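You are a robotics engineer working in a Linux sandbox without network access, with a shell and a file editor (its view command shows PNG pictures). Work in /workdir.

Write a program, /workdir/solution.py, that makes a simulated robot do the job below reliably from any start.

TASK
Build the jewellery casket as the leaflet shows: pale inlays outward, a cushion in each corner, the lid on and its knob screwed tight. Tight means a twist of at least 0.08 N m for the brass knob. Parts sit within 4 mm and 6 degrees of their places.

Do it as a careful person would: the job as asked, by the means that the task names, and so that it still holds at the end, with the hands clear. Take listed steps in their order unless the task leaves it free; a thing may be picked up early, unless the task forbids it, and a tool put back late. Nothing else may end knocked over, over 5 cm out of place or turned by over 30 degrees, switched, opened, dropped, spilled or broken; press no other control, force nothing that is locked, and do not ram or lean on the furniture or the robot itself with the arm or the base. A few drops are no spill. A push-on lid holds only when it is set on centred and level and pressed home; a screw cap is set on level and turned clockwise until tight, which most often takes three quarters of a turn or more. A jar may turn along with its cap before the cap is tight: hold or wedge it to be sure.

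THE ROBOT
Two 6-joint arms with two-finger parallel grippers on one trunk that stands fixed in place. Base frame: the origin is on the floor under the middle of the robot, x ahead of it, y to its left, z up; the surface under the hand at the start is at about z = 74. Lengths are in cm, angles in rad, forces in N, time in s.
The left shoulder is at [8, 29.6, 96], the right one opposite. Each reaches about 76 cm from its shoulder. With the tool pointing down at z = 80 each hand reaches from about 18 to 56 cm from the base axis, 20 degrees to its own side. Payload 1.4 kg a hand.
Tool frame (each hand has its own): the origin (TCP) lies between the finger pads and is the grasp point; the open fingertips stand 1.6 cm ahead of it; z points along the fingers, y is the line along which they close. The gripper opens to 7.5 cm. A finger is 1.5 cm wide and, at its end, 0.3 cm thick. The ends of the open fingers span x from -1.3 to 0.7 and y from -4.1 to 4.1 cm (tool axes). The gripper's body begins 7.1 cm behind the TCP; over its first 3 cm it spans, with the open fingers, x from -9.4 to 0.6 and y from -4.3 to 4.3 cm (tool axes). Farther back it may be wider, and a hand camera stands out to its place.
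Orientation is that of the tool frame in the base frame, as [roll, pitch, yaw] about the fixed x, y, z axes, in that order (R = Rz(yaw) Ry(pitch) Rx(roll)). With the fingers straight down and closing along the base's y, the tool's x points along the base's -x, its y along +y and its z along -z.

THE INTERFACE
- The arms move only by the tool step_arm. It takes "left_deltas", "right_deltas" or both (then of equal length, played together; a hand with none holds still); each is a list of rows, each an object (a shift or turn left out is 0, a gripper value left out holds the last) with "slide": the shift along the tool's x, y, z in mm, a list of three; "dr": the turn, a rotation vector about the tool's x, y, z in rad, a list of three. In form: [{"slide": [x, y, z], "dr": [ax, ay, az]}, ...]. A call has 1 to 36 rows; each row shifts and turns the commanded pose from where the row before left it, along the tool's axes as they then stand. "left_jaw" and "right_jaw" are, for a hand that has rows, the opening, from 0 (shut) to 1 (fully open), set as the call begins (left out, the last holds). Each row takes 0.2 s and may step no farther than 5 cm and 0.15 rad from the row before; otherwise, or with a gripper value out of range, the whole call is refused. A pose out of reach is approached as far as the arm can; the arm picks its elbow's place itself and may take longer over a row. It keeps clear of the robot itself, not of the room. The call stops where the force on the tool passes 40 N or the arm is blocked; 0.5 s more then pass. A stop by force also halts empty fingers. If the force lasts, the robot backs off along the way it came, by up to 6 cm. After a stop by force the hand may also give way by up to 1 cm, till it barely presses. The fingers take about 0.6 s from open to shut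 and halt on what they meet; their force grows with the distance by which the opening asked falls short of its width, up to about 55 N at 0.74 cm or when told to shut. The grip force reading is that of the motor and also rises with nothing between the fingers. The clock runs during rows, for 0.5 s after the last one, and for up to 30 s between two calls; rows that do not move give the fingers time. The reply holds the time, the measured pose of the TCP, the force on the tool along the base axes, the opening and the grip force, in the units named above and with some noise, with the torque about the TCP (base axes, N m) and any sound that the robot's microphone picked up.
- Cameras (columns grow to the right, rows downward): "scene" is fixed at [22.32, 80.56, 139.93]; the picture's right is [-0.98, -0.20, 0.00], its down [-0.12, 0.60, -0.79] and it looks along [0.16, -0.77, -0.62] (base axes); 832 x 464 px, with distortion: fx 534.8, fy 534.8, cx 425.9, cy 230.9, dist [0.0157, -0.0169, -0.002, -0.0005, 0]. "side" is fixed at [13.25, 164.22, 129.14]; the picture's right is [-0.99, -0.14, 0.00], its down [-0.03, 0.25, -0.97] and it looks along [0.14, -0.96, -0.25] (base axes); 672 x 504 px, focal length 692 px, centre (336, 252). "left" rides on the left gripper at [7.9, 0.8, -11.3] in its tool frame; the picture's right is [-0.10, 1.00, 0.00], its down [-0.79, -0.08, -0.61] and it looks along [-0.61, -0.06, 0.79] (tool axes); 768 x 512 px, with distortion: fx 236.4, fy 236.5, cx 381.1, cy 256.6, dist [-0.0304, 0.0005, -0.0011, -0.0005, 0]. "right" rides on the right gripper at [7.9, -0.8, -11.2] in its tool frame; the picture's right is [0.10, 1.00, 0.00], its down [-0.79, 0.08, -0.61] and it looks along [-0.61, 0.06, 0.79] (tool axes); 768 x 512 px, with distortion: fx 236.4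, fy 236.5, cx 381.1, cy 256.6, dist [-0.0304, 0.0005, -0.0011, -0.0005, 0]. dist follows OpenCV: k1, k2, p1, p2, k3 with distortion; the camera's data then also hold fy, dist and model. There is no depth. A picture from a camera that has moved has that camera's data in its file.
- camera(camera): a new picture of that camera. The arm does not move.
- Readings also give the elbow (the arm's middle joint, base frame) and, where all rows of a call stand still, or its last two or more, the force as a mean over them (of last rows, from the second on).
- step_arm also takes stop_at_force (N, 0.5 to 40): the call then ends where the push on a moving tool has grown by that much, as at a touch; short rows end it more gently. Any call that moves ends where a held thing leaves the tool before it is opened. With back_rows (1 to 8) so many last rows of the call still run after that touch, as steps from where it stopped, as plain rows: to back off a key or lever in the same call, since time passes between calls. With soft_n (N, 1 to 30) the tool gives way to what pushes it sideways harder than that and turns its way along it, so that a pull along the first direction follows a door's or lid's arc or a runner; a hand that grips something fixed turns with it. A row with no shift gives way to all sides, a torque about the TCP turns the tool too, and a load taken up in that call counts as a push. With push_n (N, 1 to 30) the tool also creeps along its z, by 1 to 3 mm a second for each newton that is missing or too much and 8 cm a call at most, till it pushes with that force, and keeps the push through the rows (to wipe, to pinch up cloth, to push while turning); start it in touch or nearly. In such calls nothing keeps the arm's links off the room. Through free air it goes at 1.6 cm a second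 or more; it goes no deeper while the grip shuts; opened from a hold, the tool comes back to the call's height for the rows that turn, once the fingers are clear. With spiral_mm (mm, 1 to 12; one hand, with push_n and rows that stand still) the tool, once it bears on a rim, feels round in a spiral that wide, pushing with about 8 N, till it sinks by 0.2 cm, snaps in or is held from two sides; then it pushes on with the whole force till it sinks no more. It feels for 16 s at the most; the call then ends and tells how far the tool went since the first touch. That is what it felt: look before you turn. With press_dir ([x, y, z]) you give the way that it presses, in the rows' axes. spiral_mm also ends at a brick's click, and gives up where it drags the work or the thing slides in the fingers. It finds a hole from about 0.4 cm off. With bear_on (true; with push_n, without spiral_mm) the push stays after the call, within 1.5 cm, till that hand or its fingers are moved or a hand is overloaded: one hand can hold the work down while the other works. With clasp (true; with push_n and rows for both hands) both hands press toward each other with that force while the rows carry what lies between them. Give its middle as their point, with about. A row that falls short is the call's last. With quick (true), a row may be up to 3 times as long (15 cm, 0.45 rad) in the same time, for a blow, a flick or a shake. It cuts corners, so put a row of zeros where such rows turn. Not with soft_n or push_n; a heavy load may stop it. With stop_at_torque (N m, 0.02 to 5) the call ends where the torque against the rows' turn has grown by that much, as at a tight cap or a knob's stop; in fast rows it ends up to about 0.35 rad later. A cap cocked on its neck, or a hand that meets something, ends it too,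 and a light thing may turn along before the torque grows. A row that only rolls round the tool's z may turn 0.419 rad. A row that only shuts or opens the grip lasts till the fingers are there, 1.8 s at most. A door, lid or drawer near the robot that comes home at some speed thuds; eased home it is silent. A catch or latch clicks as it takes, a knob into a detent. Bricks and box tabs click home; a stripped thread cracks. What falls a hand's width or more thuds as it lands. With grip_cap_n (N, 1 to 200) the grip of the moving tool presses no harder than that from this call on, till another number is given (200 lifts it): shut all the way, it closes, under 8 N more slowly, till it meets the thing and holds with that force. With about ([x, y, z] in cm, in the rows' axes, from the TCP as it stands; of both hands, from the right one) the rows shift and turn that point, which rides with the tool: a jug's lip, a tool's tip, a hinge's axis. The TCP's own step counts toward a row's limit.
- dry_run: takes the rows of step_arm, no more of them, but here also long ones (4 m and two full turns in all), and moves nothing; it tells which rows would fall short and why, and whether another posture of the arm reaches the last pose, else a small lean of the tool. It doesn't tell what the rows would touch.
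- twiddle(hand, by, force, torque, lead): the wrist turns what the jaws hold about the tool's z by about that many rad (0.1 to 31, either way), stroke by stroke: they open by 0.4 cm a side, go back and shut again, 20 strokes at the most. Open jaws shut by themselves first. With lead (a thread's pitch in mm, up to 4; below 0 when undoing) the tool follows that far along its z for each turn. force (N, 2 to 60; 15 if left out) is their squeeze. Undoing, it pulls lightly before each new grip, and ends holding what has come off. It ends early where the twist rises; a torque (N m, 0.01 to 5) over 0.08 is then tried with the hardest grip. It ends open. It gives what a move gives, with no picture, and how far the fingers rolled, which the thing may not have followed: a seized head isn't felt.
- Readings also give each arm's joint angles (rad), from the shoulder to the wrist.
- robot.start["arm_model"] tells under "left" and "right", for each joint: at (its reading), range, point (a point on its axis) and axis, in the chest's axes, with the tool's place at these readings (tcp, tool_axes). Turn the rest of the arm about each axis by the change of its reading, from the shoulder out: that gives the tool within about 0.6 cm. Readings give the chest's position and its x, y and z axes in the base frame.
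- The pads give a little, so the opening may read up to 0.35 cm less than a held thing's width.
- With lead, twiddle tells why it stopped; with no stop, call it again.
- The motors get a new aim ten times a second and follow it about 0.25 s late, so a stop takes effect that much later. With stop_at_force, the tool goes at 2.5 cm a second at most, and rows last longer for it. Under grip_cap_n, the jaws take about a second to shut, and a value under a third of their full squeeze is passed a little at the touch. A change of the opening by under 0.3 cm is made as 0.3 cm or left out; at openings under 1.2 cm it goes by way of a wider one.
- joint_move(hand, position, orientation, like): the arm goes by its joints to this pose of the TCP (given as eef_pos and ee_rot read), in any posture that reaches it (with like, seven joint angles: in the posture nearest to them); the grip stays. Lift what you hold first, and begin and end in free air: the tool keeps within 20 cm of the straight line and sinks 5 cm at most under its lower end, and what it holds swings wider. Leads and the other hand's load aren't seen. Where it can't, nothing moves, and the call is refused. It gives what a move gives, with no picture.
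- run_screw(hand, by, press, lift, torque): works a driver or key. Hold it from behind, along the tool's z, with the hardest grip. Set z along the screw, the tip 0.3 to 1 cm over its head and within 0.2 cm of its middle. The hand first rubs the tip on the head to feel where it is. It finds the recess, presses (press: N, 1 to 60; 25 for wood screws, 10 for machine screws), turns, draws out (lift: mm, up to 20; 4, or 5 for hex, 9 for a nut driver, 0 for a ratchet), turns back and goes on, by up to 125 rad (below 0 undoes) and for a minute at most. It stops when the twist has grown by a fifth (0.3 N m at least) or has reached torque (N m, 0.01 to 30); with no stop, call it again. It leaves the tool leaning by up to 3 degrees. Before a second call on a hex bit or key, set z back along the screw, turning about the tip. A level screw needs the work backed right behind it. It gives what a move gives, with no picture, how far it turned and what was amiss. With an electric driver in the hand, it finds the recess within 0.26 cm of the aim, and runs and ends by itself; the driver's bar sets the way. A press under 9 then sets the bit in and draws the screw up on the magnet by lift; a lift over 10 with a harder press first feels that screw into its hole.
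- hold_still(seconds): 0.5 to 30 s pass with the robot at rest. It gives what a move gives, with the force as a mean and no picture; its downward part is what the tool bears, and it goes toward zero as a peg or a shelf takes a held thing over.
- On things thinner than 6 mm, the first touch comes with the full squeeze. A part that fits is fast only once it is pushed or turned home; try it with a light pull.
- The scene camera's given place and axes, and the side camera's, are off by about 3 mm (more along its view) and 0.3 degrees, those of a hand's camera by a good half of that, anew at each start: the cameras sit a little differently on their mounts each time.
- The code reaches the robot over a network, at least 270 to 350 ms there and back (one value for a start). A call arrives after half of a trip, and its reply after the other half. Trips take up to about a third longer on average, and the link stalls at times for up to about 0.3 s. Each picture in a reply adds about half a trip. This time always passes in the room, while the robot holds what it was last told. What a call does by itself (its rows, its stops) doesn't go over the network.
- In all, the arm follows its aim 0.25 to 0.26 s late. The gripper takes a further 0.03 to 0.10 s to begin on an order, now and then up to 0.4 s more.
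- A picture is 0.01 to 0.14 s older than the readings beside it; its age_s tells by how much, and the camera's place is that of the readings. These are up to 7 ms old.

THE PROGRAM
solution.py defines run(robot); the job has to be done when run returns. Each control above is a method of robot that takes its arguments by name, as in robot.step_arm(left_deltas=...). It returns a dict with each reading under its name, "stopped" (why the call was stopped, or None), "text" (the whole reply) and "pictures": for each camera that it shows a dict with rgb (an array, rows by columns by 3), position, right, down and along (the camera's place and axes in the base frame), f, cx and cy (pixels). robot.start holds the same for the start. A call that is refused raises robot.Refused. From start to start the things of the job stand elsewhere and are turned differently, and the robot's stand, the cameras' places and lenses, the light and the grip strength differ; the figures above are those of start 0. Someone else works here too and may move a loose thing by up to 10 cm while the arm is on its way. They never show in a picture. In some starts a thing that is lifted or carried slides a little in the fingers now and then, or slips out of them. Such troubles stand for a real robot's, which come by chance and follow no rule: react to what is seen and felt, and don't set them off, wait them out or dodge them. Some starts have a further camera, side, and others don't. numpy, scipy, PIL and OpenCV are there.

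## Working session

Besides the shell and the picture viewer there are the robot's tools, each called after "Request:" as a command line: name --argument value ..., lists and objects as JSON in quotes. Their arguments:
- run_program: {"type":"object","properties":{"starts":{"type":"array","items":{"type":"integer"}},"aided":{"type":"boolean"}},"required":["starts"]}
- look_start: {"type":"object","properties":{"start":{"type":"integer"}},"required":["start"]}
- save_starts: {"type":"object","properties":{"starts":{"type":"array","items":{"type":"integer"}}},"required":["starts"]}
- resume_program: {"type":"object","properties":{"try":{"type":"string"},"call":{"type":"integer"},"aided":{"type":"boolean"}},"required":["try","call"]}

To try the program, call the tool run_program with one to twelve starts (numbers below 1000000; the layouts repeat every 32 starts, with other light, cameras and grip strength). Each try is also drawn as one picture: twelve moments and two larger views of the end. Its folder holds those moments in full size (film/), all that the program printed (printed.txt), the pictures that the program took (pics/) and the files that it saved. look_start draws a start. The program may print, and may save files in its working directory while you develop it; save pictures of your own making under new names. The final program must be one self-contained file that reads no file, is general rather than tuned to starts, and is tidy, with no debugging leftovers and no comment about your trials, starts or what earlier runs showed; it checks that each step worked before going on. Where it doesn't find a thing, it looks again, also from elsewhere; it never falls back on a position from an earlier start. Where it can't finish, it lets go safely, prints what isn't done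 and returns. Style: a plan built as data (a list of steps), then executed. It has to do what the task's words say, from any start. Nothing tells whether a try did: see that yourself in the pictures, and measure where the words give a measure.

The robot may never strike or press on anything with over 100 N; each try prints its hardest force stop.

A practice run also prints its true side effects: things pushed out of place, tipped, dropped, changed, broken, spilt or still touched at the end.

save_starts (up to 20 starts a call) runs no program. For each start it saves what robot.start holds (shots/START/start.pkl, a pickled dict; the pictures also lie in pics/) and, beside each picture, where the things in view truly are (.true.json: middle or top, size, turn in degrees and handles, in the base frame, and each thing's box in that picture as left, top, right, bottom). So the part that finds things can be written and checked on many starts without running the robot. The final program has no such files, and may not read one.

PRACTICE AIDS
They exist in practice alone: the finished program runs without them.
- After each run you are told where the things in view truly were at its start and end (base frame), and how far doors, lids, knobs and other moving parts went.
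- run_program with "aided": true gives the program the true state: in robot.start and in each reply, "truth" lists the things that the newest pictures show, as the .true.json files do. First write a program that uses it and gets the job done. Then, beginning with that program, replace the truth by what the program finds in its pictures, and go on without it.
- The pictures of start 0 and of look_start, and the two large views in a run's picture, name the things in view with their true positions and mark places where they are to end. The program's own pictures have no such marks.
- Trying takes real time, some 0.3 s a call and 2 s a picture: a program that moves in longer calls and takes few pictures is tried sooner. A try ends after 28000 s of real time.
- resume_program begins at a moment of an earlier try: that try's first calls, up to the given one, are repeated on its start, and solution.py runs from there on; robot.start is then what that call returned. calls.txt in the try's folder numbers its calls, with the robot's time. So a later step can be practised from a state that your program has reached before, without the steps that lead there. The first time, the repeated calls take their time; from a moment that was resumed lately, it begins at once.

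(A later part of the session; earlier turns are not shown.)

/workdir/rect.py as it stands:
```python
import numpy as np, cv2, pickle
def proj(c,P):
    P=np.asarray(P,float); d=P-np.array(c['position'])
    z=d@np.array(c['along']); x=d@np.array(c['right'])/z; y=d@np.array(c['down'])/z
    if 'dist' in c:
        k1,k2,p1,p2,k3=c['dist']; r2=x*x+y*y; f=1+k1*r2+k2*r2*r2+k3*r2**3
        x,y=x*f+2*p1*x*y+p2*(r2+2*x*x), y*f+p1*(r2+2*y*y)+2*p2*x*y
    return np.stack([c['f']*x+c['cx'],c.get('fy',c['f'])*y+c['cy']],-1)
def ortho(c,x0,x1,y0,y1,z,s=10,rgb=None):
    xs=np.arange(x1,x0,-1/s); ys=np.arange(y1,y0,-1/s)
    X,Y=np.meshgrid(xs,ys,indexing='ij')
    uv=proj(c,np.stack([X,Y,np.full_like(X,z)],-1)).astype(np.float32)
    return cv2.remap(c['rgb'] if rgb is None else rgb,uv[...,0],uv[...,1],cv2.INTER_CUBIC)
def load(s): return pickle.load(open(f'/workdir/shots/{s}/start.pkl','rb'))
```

View /workdir/v/a.png

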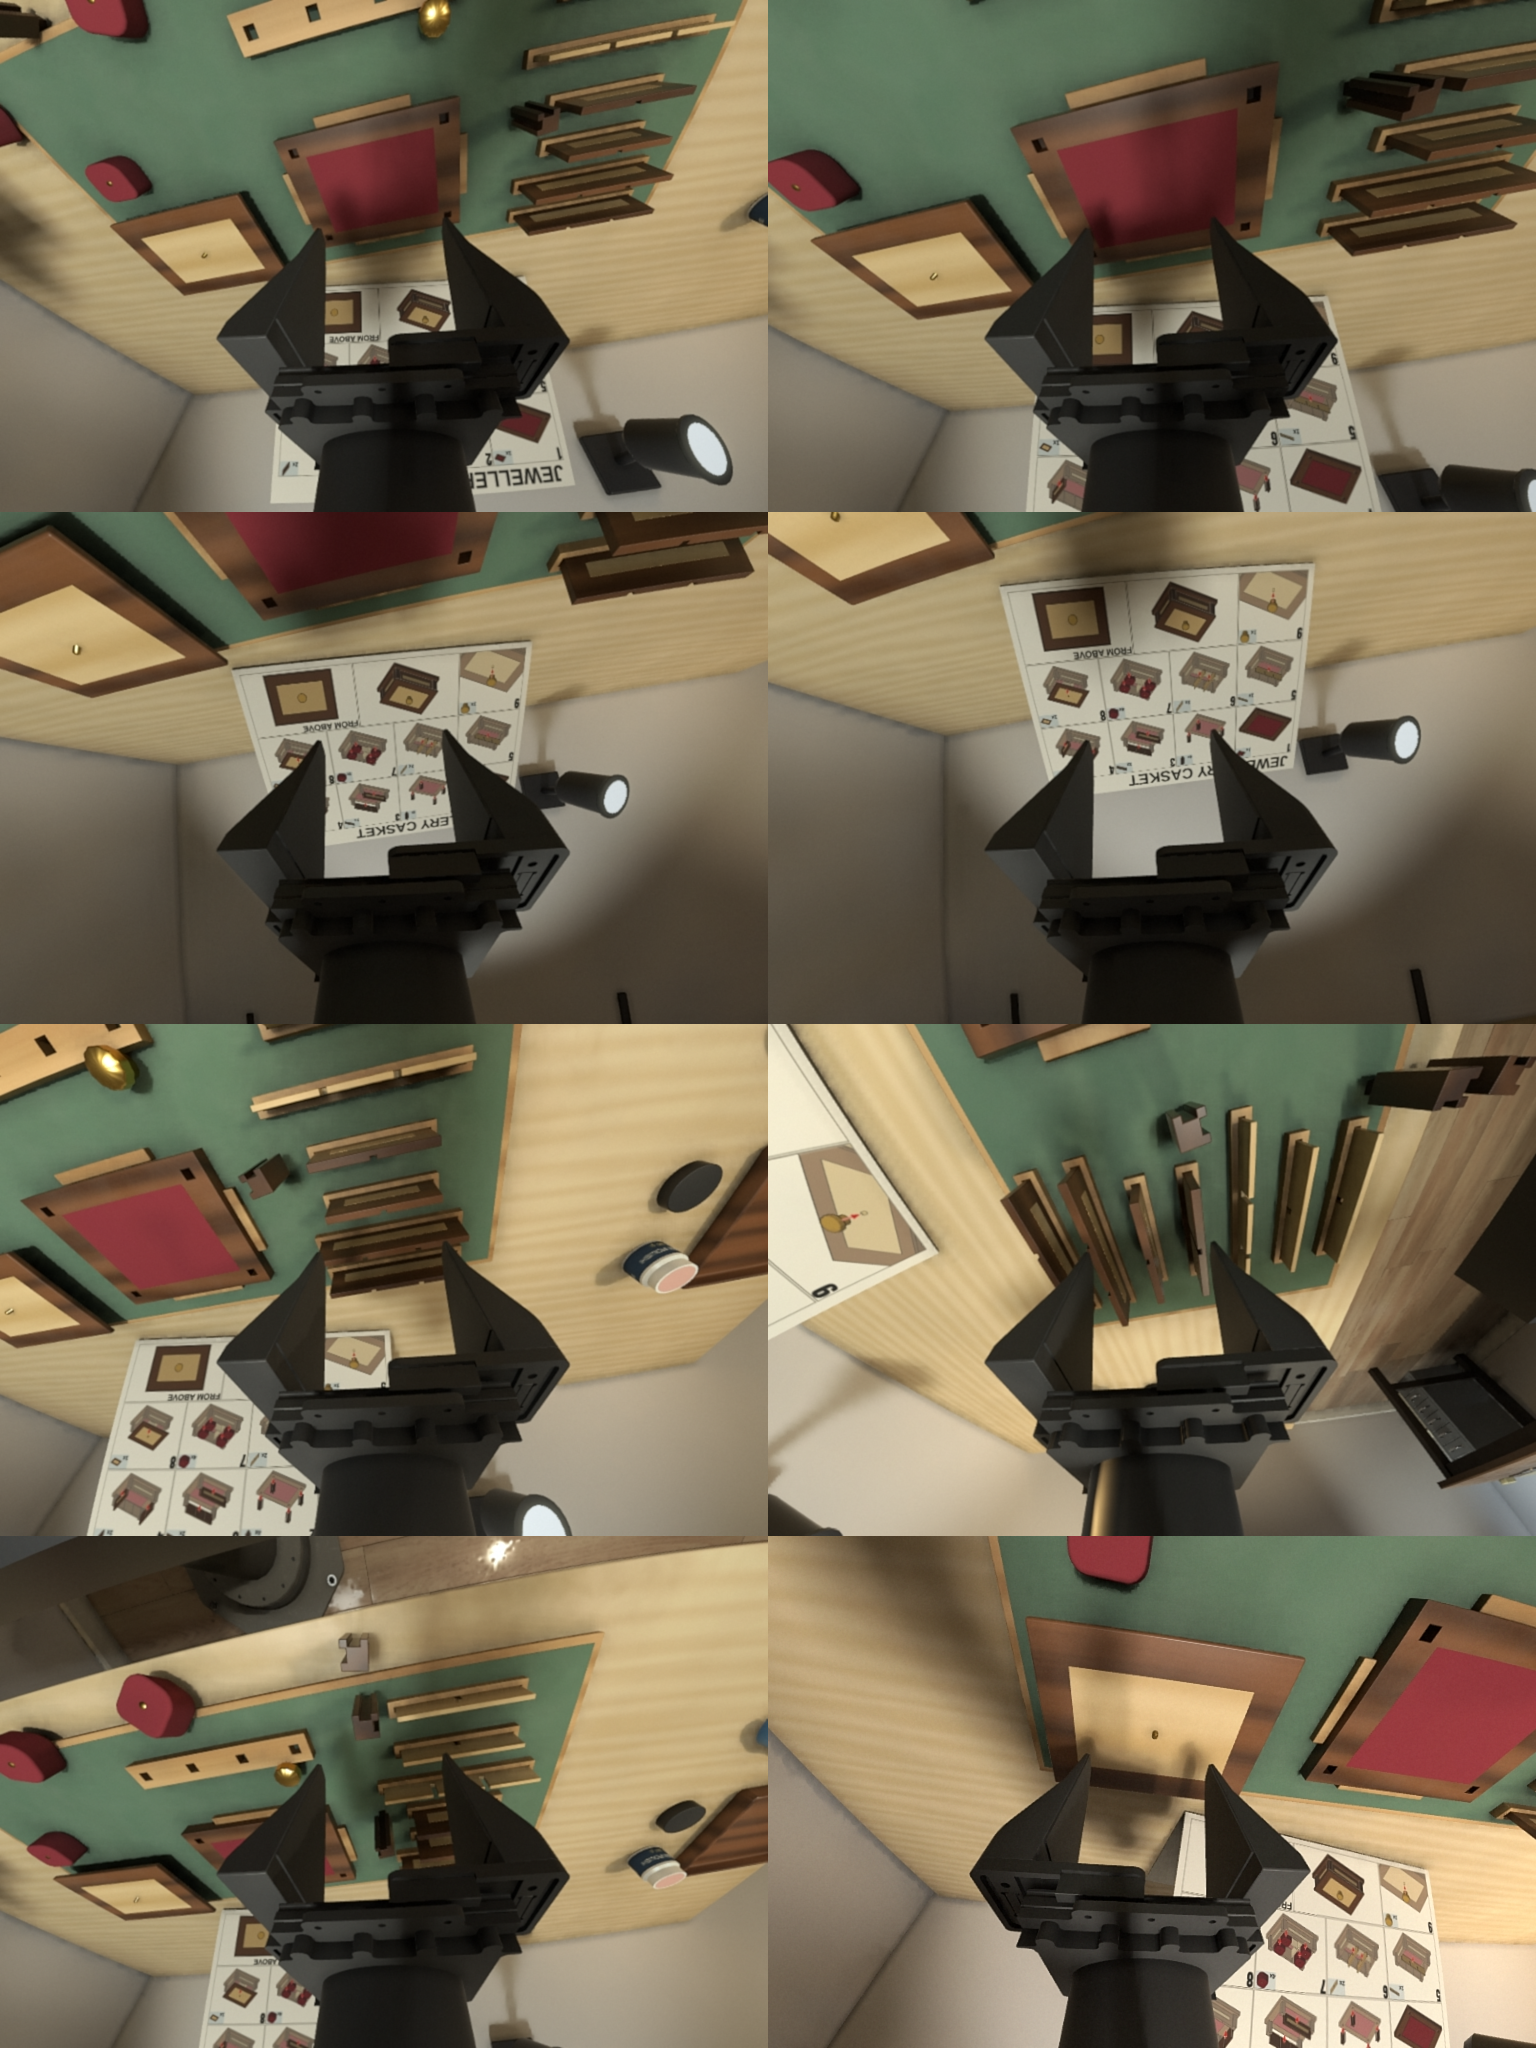

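```bash
cd /workdir; mkdir -p dev; cat > dev/kin0.py <<'E'
import numpy as np, pickle
from scipy.spatial.transform import Rotation as Rot
D=np.diag([-1.,1,-1])
def rx(a): c,s=np.cos(a),np.sin(a); return np.array([[1,0,0],[0,c,-s],[0,s,c]])
def ry(a): c,s=np.cos(a),np.sin(a); return np.array([[c,0,s],[0,1,0],[-s,0,c]])
def rz(a): c,s=np.cos(a),np.sin(a); return np.array([[c,-s,0],[s,c,0],[0,0,1]])
class Kin:
    def __init__(s,m,chest):
        P=np.array(m['point'])+chest; A=np.array(m['axis']); tcp=np.array(m['tcp'])+chest; R=np.array(m['tool_axes']).T
        s.base=np.array([P[0][0],P[0][1],P[1][2]]); s.r0=np.linalg.norm((P[1]-P[0])[:2])
        s.l1=np.linalg.norm(P[3]-P[1]); s.l2=np.linalg.norm(P[4]-P[3])
        W=P[5]+A[5]*((P[6]-P[5])@A[5]); s.l3=np.linalg.norm(W-P[4]); s.w=R.T@(W-tcp)
        s.q0=s.ik(tcp,R); s.at=np.delete(m['at'],2); s.rng=np.delete(m['range'],2,0)
        R0=rz(s.q0[0]); n=R0@ry(s.q0[1:4].sum()-np.pi)[:,0]
        ax=np.array([[0,0,1],R0[:,1],R0[:,1],R0[:,1],n,R[:,2]])
        s.sign=np.sign((ax*np.delete(A,2,0)).sum(1))
        s.lim=np.sort(s.q0[:,None]+s.sign[:,None]*(s.rng-s.at[:,None]),1)
    def fk(s,q):
        a,b,c=np.cumsum(q[1:4]); R0=rz(q[0])
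        W=s.base+R0@np.array([s.r0+s.l1*np.sin(a)+s.l2*np.sin(b)+s.l3*np.sin(c),0,s.l1*np.cos(a)+s.l2*np.cos(b)+s.l3*np.cos(c)])
        R=R0@ry(c-np.pi)@rx(q[4])@D@rz(q[5]); return W-R@s.w,R
    def ik(s,p,R):
        W=p+R@s.w-s.base; az=np.arctan2(W[1],W[0]); M=rz(-az)@R; z=M[:,2]
        c=np.arctan2(z[0],z[2])%(2*np.pi); q5=np.arcsin(z[1])
        N=(ry(c-np.pi)@rx(q5)@D).T@M; q6=np.arctan2(N[1,0],N[0,0])
        u=np.hypot(W[0],W[1])-s.r0-s.l3*np.sin(c); h=W[2]-s.l3*np.cos(c)
        q3=np.arccos(np.clip((u*u+h*h-s.l1**2-s.l2**2)/(2*s.l1*s.l2),-1,1))
        a=np.arctan2(u,h)-np.arctan2(s.l2*np.sin(q3),s.l1+s.l2*np.cos(q3))
        return np.array([az,a,q3,c-a-q3,q5,q6])
    def fromread(s,j): return s.q0+s.sign*(np.delete(j,2)-s.at)
def pose(r,h): return np.array(r[h+'_eef_pos']), Rot.from_euler('xyz',r[h+'_ee_rot']).as_matrix()
def rows_to(p0,R0,p1,R1,step=2.5,astep=0.12):
    rv=Rot.from_matrix(R0.T@R1).as_rotvec()
    n=int(max(1,np.ceil(np.linalg.norm(p1-p0)/step),np.ceil(np.linalg.norm(rv)/astep)))
    out=[];R=R0
    for i in range(n):
        out.append({'slide':(R.T@(p1-p0)/n*10).tolist(),'dr':(rv/n).tolist()})
        R=R@Rot.from_rotvec(rv/n).as_matrix()
    return out
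def ori(yaw=0,pitch=0,roll=0):
    return Rot.from_euler('ZYX',[yaw,-pitch,roll],degrees=True).as_matrix()@D
class Rig:
    def __init__(s,robot):
        s.robot=robot; s.r=r=robot.start; s.log=[]
        s.cmd={h:pose(r,h) for h in('left','right')}
        s.kin={h:Kin(r['arm_model'][h],np.array([0,0,96.])) for h in s.cmd}
    def go(s,h,p,R,extra=0,step=2.5,**k):
        p=np.array(p,float); rows=rows_to(*s.cmd[h],p,R,step)+[{}]*extra
        s.r=r=s.robot.step_arm(**{h+'_deltas':rows},**k); s.cmd[h]=(p,R)
        s.log.append(dict(kind='go',h=h,p=p,R=R,r={k:v for k,v in r.items() if k!='pictures'}))
        if r['stopped']: print('stopped',r['stopped'])
        return r
    def pic(s,c,tag=''):
        r=s.robot.camera(camera=c); s.log.append(dict(kind='pic',c=c,tag=tag,pic=r['pictures'][c],r={k:v for k,v in s.r.items() if k!='pictures'})); return r['pictures'][c]
    def save(s): pickle.dump(dict(log=s.log,start=s.robot.start),open('log.pkl','wb'))
E
python3 -c "
import sys; sys.path.insert(0,'dev')
from kin0 import *
np.set_printoptions(precision=3,suppress=True)
for st in (0,5):
  d=pickle.load(open(f'shots/{st}/start.pkl','rb'))
  for h in ('left','right'):
    k=Kin(d['arm_model'][h],np.array([0,0,96.])); print(k.base,k.r0,k.l1,k.l2,k.l3,k.w,k.q0,k.sign); print(k.lim.T); print(k.fk(k.q0)[0],d[h+'_eef_pos'])
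print(k.fk(k.fromread([-0.182, -0.023, 0.0, 1.859, 1.304, 1.588, -0.154]))[0],[27.75, -34.97, 97.73])
"
cat > solution.py <<'E'
import sys; sys.path.insert(0,'/workdir/dev')
from kin0 import *
def run(robot):
    g=Rig(robot); go=g.go; pic=g.pic
    go('right',[28,-35,98],ori()); go('left',[28,45,98],ori()); pic('scene','clear'); pic('side','clear')
    go('left',[44,12,90],ori(),extra=2)
    k=g.kin['left']; q0=k.ik(*g.cmd['left']); amp=np.array([.03,.03,.04,.08,.08,.08])
    seq=list(np.arange(1,11)/10)+list(np.arange(9,-11,-1)/10)+list(np.arange(-9,6)/10)
    for i,a in enumerate(seq):
        go('left',*k.fk(q0+amp*a)); g.log[-1]['tag']='ramp'
        if i%3==0: pic('left','ramp')
    for p,o in [([46,10,83],(0,0,0)),([52,10,86],(0,-5,0)),([42,10,84],(0,25,0)),([45,10,85],(70,0,0)),([45,12,85],(-70,0,0)),([47,12,88],(-100,10,0)),([40,8,92],(-30,0,0)),
        ([33,10,87],(0,0,0)),([33,12,84],(20,20,0)),([33,12,90],(20,0,0)),([34,33,86],(0,0,0)),([38,35,86],(0,30,0)),([46,35,86],(0,25,0)),([52,35,86],(0,0,0)),
        ([48,38,86],(-90,0,0)),([40,40,86],(-90,20,0)),([32,40,86],(-90,10,0)),([50,35,86],(-125,15,0)),([40,33,95],(-40,0,0)),([52,15,96],(0,45,0)),([60,15,90],(0,45,0)),([60,4,97],(-10,50,0)),([40,20,98],(0,10,0)),([28,45,98],(0,0,0))]:
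        go('left',p,ori(*o),extra=2); pic('left','view')
    for p,o in [([40,-15,90],(0,0,0)),([48,-15,83],(0,0,0)),([42,-15,83],(0,40,0)),([45,-22,82],(80,40,0)),([47,-17,88],(90,0,0)),([42,0,86],(70,0,0)),([30,-15,88],(70,0,0)),([28,-21,85],(100,35,0)),([28,-20,92],(60,0,0)),([30,-25,98],(0,0,0))]:
        go('right',p,ori(*o),extra=2); pic('right','view')
    g.save()
E
```

```text
[ 6. 30. 96.] 2.000399960007998 26.405368772278116 25.218937328920102 7.396721062876803 [ -4.399  -0.006 -16.636] [-0.201  0.139  1.268  1.732  0.014 -0.193] [-1.  1.  1.  1.  1. -1.]
[[-3.019 -1.536 -0.205 -1.296 -1.536 -2.06 ]
 [ 2.583  2.06   2.814  1.776  1.536  2.059]]
[ 31.62  24.16 102.2 ] [31.63, 24.16, 102.2]
[  6. -30.  96.] 1.994843352245986 26.404054612880948 25.23085809083789 7.399213006505652 [ -4.401   0.006 -16.628] [ 0.755  0.256  1.344  1.541 -0.008  0.738] [ 1.  1.  1.  1. -1.  1.]
[[-2.583 -1.536 -0.205 -1.296 -1.536 -2.06 ]
 [ 3.019  2.059  2.814  1.776  1.536  2.059]]
[26.38  -6.94  96.741] [26.38, -6.93, 96.73]
[ 6. 30. 96.] 1.9996499693696397 26.402791519079948 25.22404210272414 7.399680772018787 [ -4.399  -0.008 -16.624] [0.439 0.108 1.527 1.522 0.014 0.427] [-1.  1.  1.  1.  1. -1.]
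[[-3.019 -1.536 -0.205 -1.296 -1.536 -2.06 ]
 [ 2.583  2.06   2.814  1.776  1.536  2.059]]
[28.33  42.76  96.711] [28.33, 42.75, 96.71]
[  6. -30.  96.] 1.9996999774966249 26.405537298074435 25.220683971692758 7.393958421832184 [ -4.39    0.003 -16.629] [0.138 0.218 1.393 1.529 0.012 0.132] [ 1.  1.  1.  1. -1.  1.]
[[-2.583 -1.536 -0.205 -1.296 -1.536 -2.059]
 [ 3.02   2.059  2.815  1.776  1.536  2.06 ]]
[ 34.2  -25.3   96.74] [34.18, -25.3, 96.74]
[ 27.763 -34.979  97.741] [27.75, -34.97, 97.73]
```

Request:
run_program --starts '[0]'

```text
start 0: the program ran to its end; ended at 179 s after 133 calls; force stops 0; side effects: none; picture: runs/004_start0/film.png
truly, at the start (base frame, cm): corner post middle [40.5, 25.8, 78.2], turned 7.0 degrees; corner post middle [26.6, 26.7, 78.2], turned -94.0 degrees; corner post middle [22.3, 26.8, 77.1], turned -10.0 degrees; corner post middle [23.7, -16.6, 77.1], turned -48.0 degrees; long side panel middle [53.4, 34.5, 77.6], turned -90.0 degrees; long side panel middle [49.1, 34.5, 77.6], turned -90.0 degrees; short end panel middle [44.8, 34.5, 77.6], turned -90.0 degrees; short end panel middle [40.5, 34.5, 77.6], turned -90.0 degrees; long divider middle [36.2, 34.5, 76.8], turned -90.0 degrees; cross divider middle [31.9, 34.5, 76.8], turned -90.0 degrees; cross divider middle [27.6, 34.5, 76.8], turned -90.0 degrees; red velvet cushion middle [37.4, -18.9, 76.5], turned 177.0 degrees; red velvet cushion middle [28.7, -28.7, 76.0], turned 53.0 degrees; red velvet cushion middle [25.0, -7.8, 76.5], turned 69.0 degrees; red velvet cushion middle [23.4, 8.8, 76.2], turned 131.0 degrees; casket lid middle [48.7, -15.0, 77.5], turned -90.0 degrees
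truly, at the end (base frame, cm): corner post middle [40.5, 25.8, 78.2], turned 7.0 degrees; corner post middle [26.6, 26.7, 78.2], turned -94.0 degrees; corner post middle [22.3, 26.8, 77.1], turned -10.0 degrees; corner post middle [23.7, -16.6, 77.1], turned -48.0 degrees; long side panel middle [53.4, 34.5, 77.6], turned -90.0 degrees; long side panel middle [49.1, 34.5, 77.6], turned -90.0 degrees; short end panel middle [44.8, 34.5, 77.6], turned -90.0 degrees; short end panel middle [40.5, 34.5, 77.6], turned -90.0 degrees; long divider middle [36.2, 34.5, 76.8], turned -90.0 degrees; cross divider middle [31.9, 34.5, 76.8], turned -90.0 degrees; cross divider middle [27.6, 34.5, 76.8], turned -90.0 degrees; red velvet cushion middle [37.4, -18.9, 76.5], turned 177.0 degrees; red velvet cushion middle [28.7, -28.7, 76.0], turned 53.0 degrees; red velvet cushion middle [25.0, -7.8, 76.5], turned 69.0 degrees; red velvet cushion middle [23.4, 8.8, 76.2], turned 131.0 degrees; casket lid middle [48.7, -15.0, 77.5], turned -90.0 degrees
```

```bash
cd /workdir; cat > a1.py <<'E'
import sys; sys.path.insert(0,'dev')
from kin0 import *
import cv2
np.set_printoptions(precision=3,suppress=True,linewidth=200)
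L=pickle.load(open('runs/004_start0/log.pkl','rb'))
K={h:Kin(L['start']['arm_model'][h],np.array([0,0,96.])) for h in('left','right')}
k=K['left']
R=[e for e in L['log'] if e['kind']=='go' and e.get('tag')=='ramp']
qc=np.array([k.ik(e['p'],e['R']) for e in R]); qm=np.array([k.ik(*pose(e['r'],'left')) for e in R])
im=np.full((500,1500,3),255,np.uint8)
for j in range(6):
    c=qc[:,j].mean()*0+qc[19,j]; a=np.abs(qc[:,j]-c).max()
    for q,col in((qc,(200,0,0)),(qm,(0,0,220))):
        pts=np.stack([np.arange(len(q))*11+(j%3)*500+5,125+(j//3)*250-(q[:,j]-c)/a*110],1).astype(np.int32)
        cv2.polylines(im,[pts],False,col,1)
        for p in pts: cv2.circle(im,tuple(map(int,p)),2,col,-1)
cv2.imwrite('v/a.png',im)
print((qm-qc)[[5,9,17,22,29,38,44]]*1000)
print('views')
for e in L['log']:
    if e['kind']=='go' and e.get('tag')!='ramp':
        k=K[e['h']]; print(e['h'][0],e['p'],((k.ik(*pose(e['r'],e['h']))-k.ik(e['p'],e['R']))*1000).round(0))
V=[e for e in L['log'] if e['kind']=='pic' and e['tag']=='view']
for i,e in enumerate(V): cv2.imwrite(f'v/view{i}.png',e['pic']['rgb'][...,::-1])
ims=[cv2.putText(cv2.resize(e['pic']['rgb'][:380,:,::-1],None,fx=.5,fy=.5,interpolation=cv2.INTER_AREA),str(i),(5,180),0,.8,(0,255,255),2) for i,e in enumerate(V)]
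ims+= [ims[0]*0]*(-len(ims)%5)
cv2.imwrite('v/b.png',np.vstack([np.hstack(ims[i:i+5]) for i in range(0,len(ims),5)]))
E
python3 a1.py
```

```text
[[ -7.369 -29.358  -5.582 -18.717 -17.37  -11.854]
 [ -8.362 -29.152  -6.432 -14.983 -16.649 -14.539]
 [  8.797  -1.815  16.227  13.628  18.075  19.505]
 [ 10.053  11.482  20.774   9.31   16.123  14.447]
 [  8.698  29.555  14.513  19.048  16.811  12.702]
 [ -7.417   0.281  -9.564 -14.361 -19.026 -17.044]
 [ -8.965 -15.096 -11.948 -12.758 -18.826 -13.338]]
views
r [ 28. -35.  98.] [  6. -12.  20.  -8. -16.  36.]
l [28. 45. 98.] [ -5. -12.  -4.  18.  16. -32.]
l [44. 12. 90.] [  4. -18.  14.  -6.   6.  15.]
l [46. 10. 83.] [  8. -28.  25.  14.  12.  17.]
l [52. 10. 86.] [ -33. -127.  205. -190.   33.  -40.]
l [42. 10. 84.] [ -52.  -46.  197. -152.   26.  -28.]
l [45. 10. 85.] [ -40. -149.  310. -220.   31.  -21.]
l [45. 12. 85.] [ -32. -117.  305. -210.   32.  -54.]
l [47. 12. 88.] [ -48. -131.  326. -240.   39.  -60.]
l [40.  8. 92.] [ -46. -146.  377. -241.   14.  -39.]
l [33. 10. 87.] [ -52.  -70.  225. -168.   14.  -45.]
l [33. 12. 84.] [ -69.  -33.  179. -142.   24.  -54.]
l [33. 12. 90.] [ -67. -124.  267. -190.   40.  -74.]
l [34. 33. 86.] [  14. -124.  232. -172.    5.    0.]
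l [38. 35. 86.] [  29.  -73.  201. -151.  -14.    8.]
l [46. 35. 86.] [  32. -124.  266. -204.  -36.   28.]
l [52. 35. 86.] [  24. -295.  580. -354.  -26.   25.]
l [48. 38. 86.] [  11. -112.  283. -196.  -19.   -5.]
l [40. 40. 86.] [  42.  -83.  233. -180.    3.   35.]
l [32. 40. 86.] [  57.  -79.  209. -150.  -31.   65.]
l [50. 35. 86.] [ 139. -556.  944. -522.   -3. -298.]
l [40. 33. 95.] [  -6. -498.  720. -257.   37. -379.]
l [52. 15. 96.] [ -60. -239.  411.  -51.  324. -317.]
l [60. 15. 90.] [  27. -291.  562. -218.  299. -245.]
l [60.  4. 97.] [  32. -263.  516. -229.  290. -225.]
l [40. 20. 98.] [-119. -322.  508. -190.  155. -467.]
l [28. 45. 98.] [-294. -689.  637.  -95.   64. -689.]
r [ 40. -15.  90.] [ -6. -20.  25.  -1.  -0. -13.]
r [ 48. -15.  83.] [  6. -23.  28.  -9.  -2.  14.]
r [ 42. -15.  83.] [ -4.  25. -15.  18.  16. -11.]
r [ 45. -22.  82.] [  8. -22.  20. -11. -18.  12.]
r [ 47. -17.  88.] [ -1. -26.  20. -13.  17. -12.]
r [42.  0. 86.] [ -1. -31.  33. -24.  14. -15.]
r [ 30. -15.  88.] [ 12.  19. -17.  12.  12.  17.]
r [ 28. -21.  85.] [  9. -13.  -9. -11. -25.  14.]
r [ 28. -20.  92.] [ -3. -11.  19. -12.  13. -11.]
r [ 30. -25.  98.] [  7. -11.  23. -11.   9. -18.]
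```

View /workdir/v/a.png

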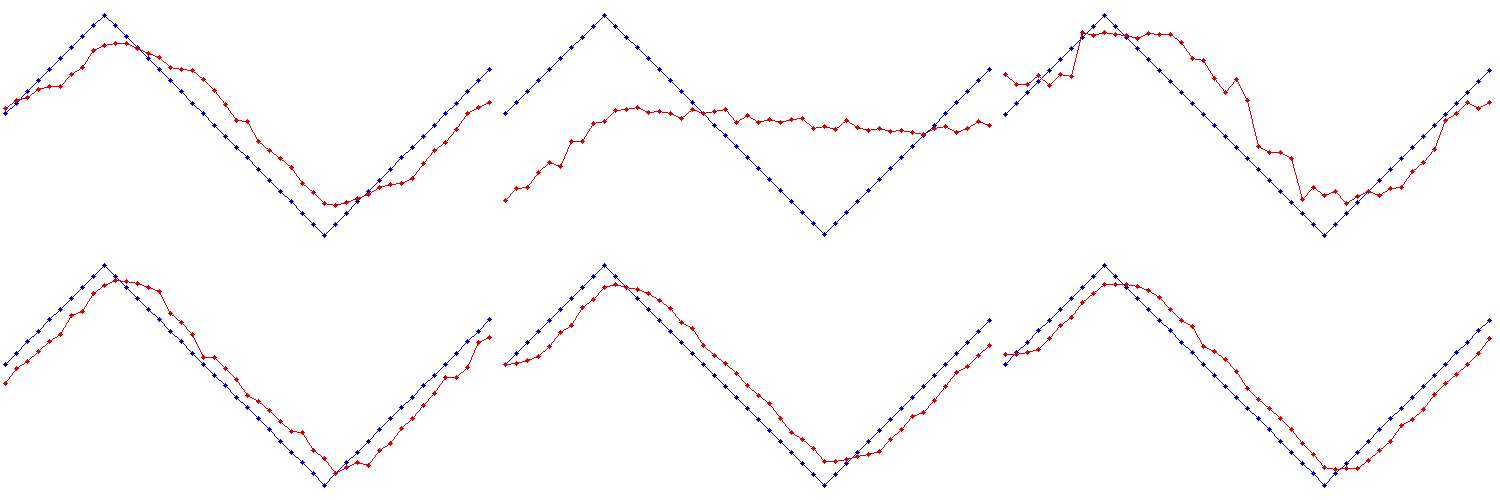

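View /workdir/v/b.png

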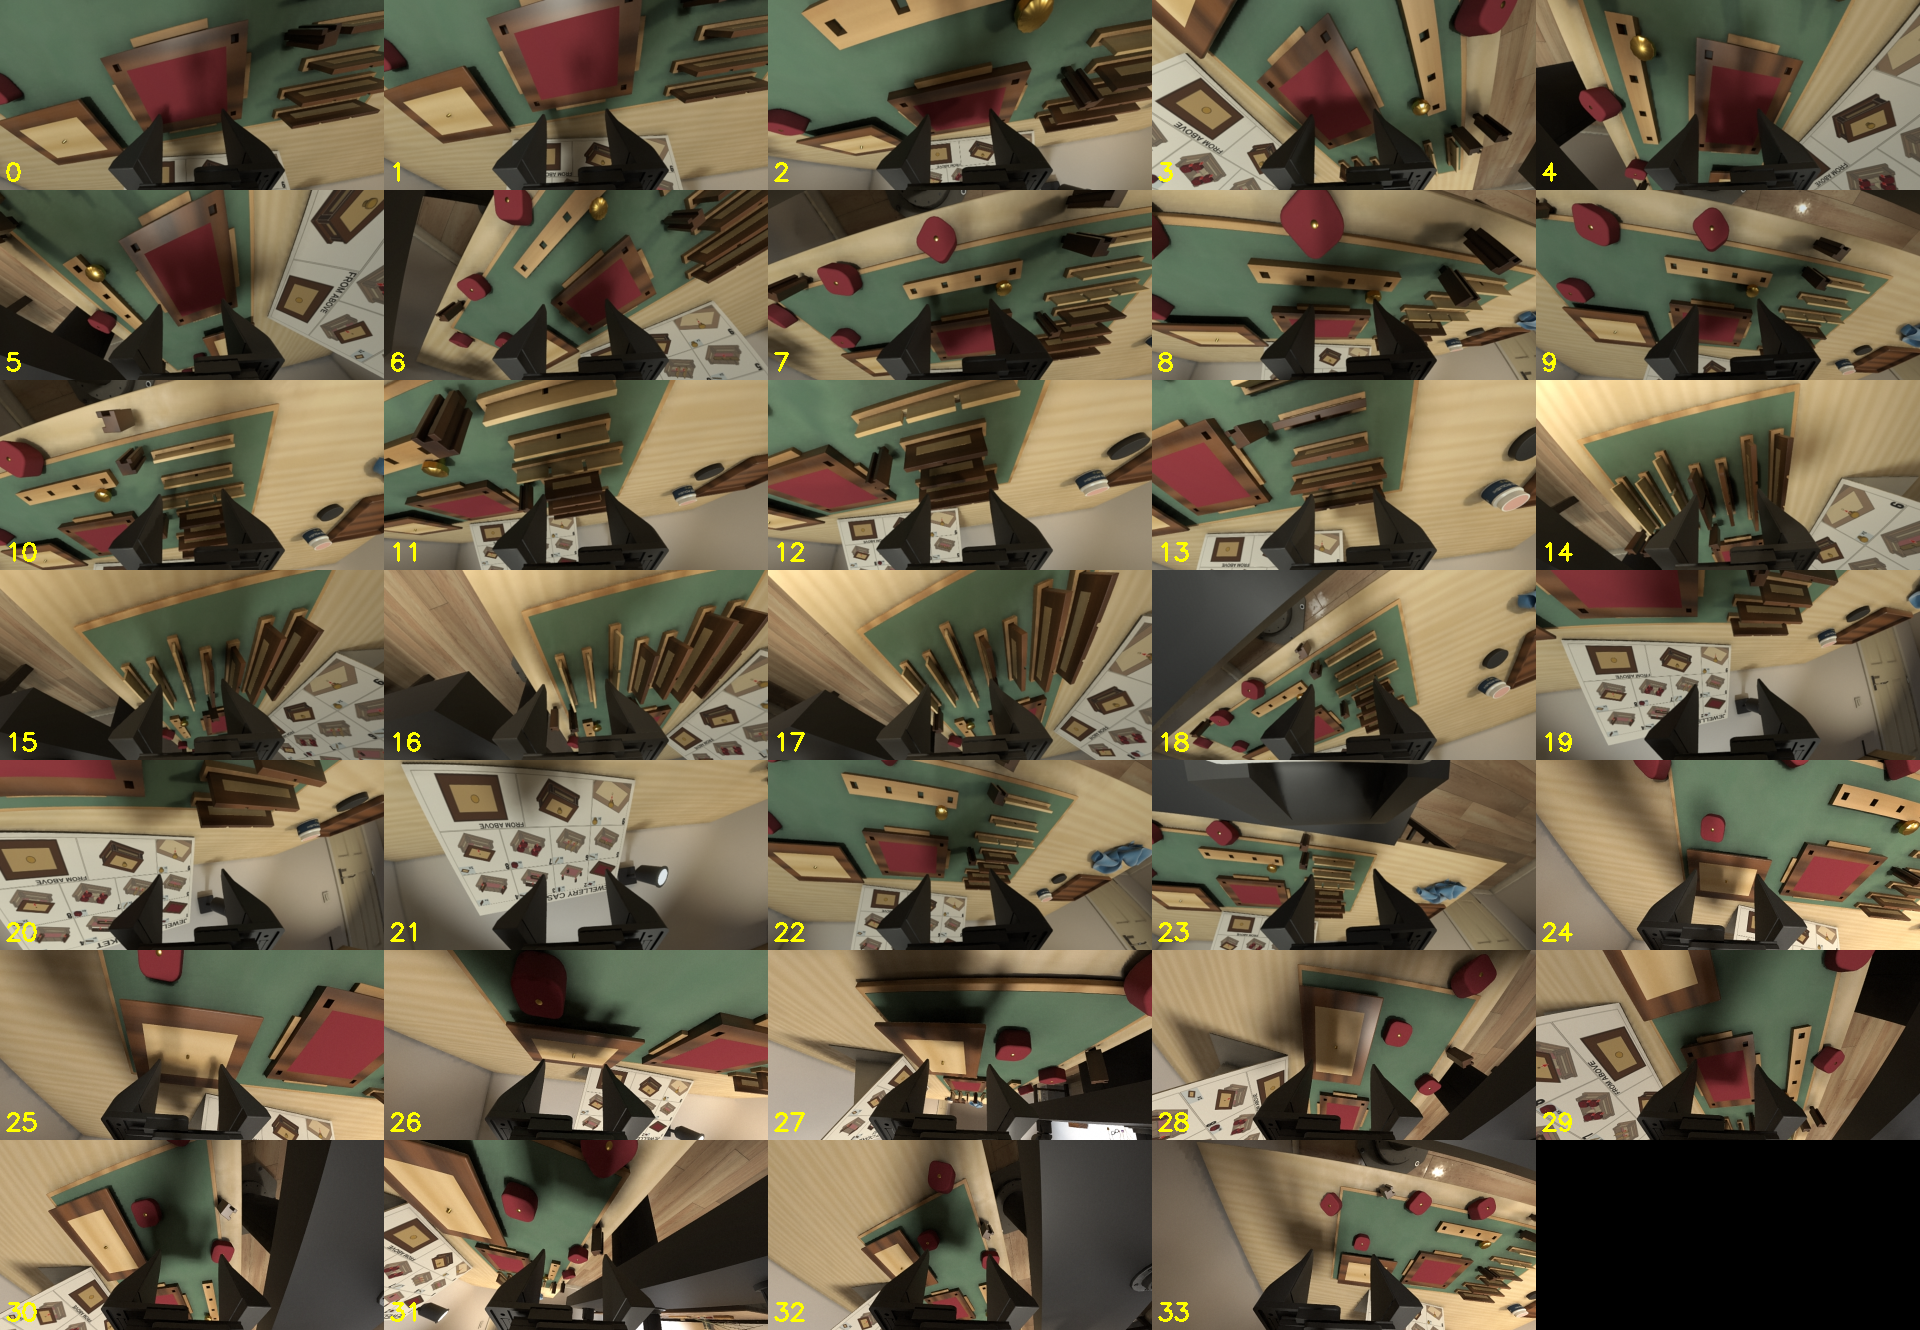

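```bash
cd /workdir; cat > crop.py <<'E'
import cv2,sys,numpy as np
def sheet(items,out='v/a.png',W=480,H=360,cols=4,gamma=0.6):
    ims=[]
    for f,cx,cy,w in items:
        im=cv2.imread(f) if isinstance(f,str) else f[...,::-1]
        s=W/w; M=np.array([[s,0,W/2-s*cx],[0,s,H/2-s*cy]])
        c=cv2.warpAffine(np.ascontiguousarray(im),M,(W,H),flags=cv2.INTER_CUBIC)
        ims.append((255*(c/255.)**gamma).astype(np.uint8))
    ims+=[ims[0]*0]*(-len(ims)%cols)
    cv2.imwrite(out,np.vstack([np.hstack(ims[i:i+cols]) for i in range(0,len(ims),cols)]))
E
python3 -c "
from crop import *
v=lambda i:f'v/view{i}.png'
sheet([(v(11),130,90,200),(v(8),680,130,160),(v(8),610,190,140),(v(10),230,80,110),(v(2),610,170,140),(v(12),340,110,260),(v(11),350,80,320),(v(16),500,160,300),(v(2),530,40,130),(v(2),260,30,200),(v(5),460,50,100),(v(26),380,200,130),(v(31),130,110,260),(v(27),560,170,160),(v(20),500,70,240),(v(21),220,170,330)])"
```

```text
(no output)
```

View /workdir/v/a.png

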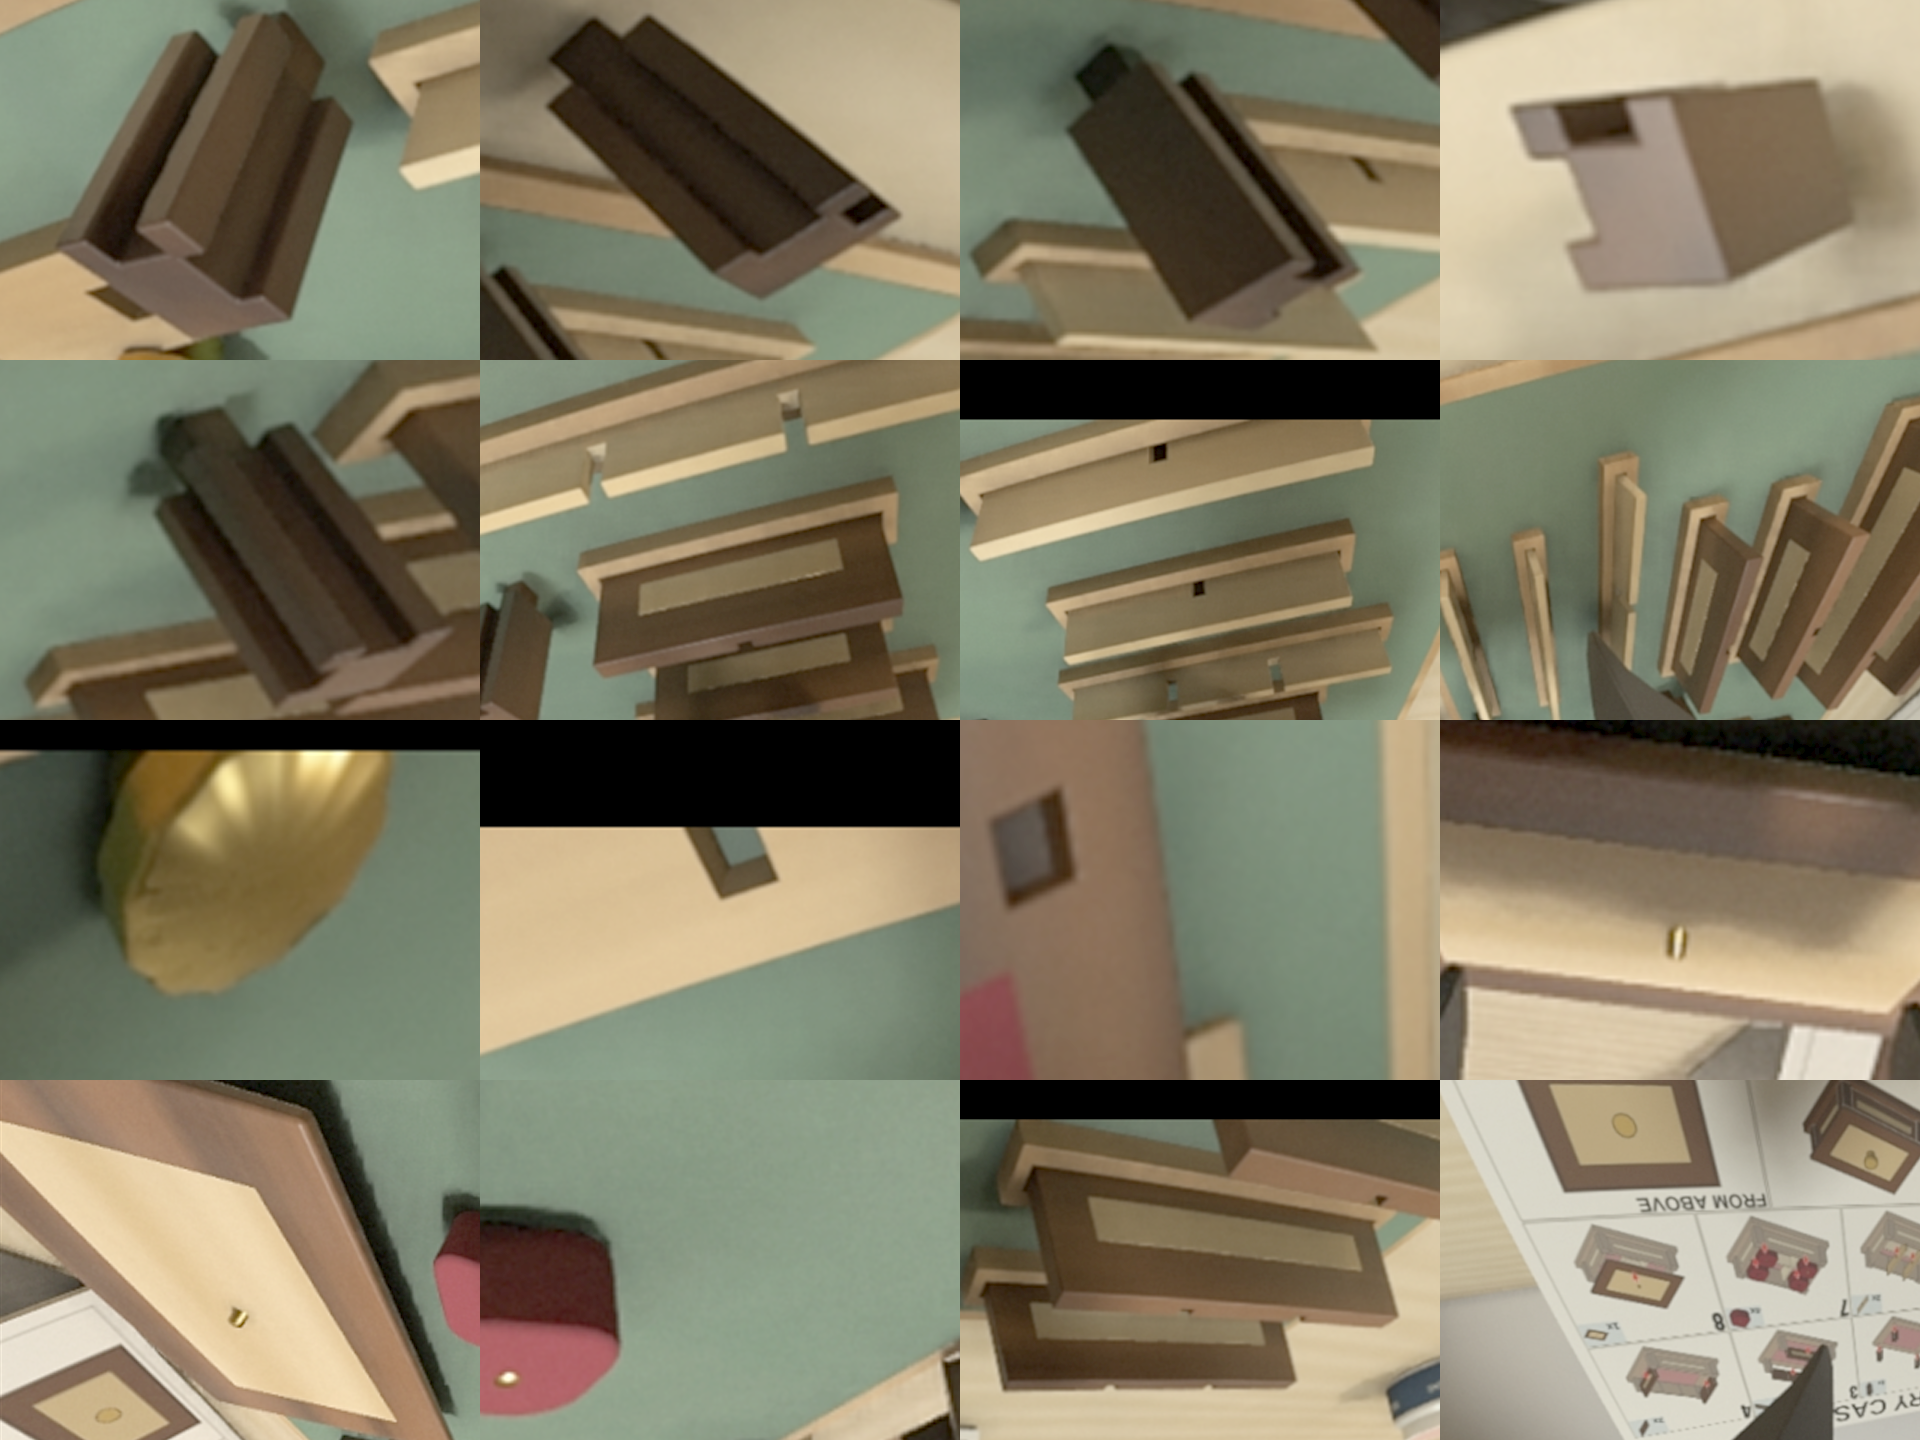

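```bash
cd /workdir; python3 -c "
from rect import *
L=pickle.load(open('runs/004_start0/log.pkl','rb'))
c=[e for e in L['log'] if e['kind']=='pic' and e['tag']=='clear'][0]['pic']
out=[]
for z in (75.1,76.5):
  im=ortho(c,20,60,-30,50,z,22)[...,::-1].copy()
  im=(255*(im/255.)**.7).astype(np.uint8)
  for y in range(-30,51,5):
    u=int((50-y)*22); cv2.line(im,(u,0),(u,880),(255,255,0),1); cv2.putText(im,str(y),(u+2,12),0,.45,(255,0,0),1)
  for x in range(20,61,5):
    v=int((60-x)*22); cv2.line(im,(0,v),(1760,v),(255,255,0),1); cv2.putText(im,str(x),(2,v-2),0,.45,(255,0,0),1)
  out.append(im)
cv2.imwrite('v/a.png',np.vstack(out))
"
```

```text
(no output)
```

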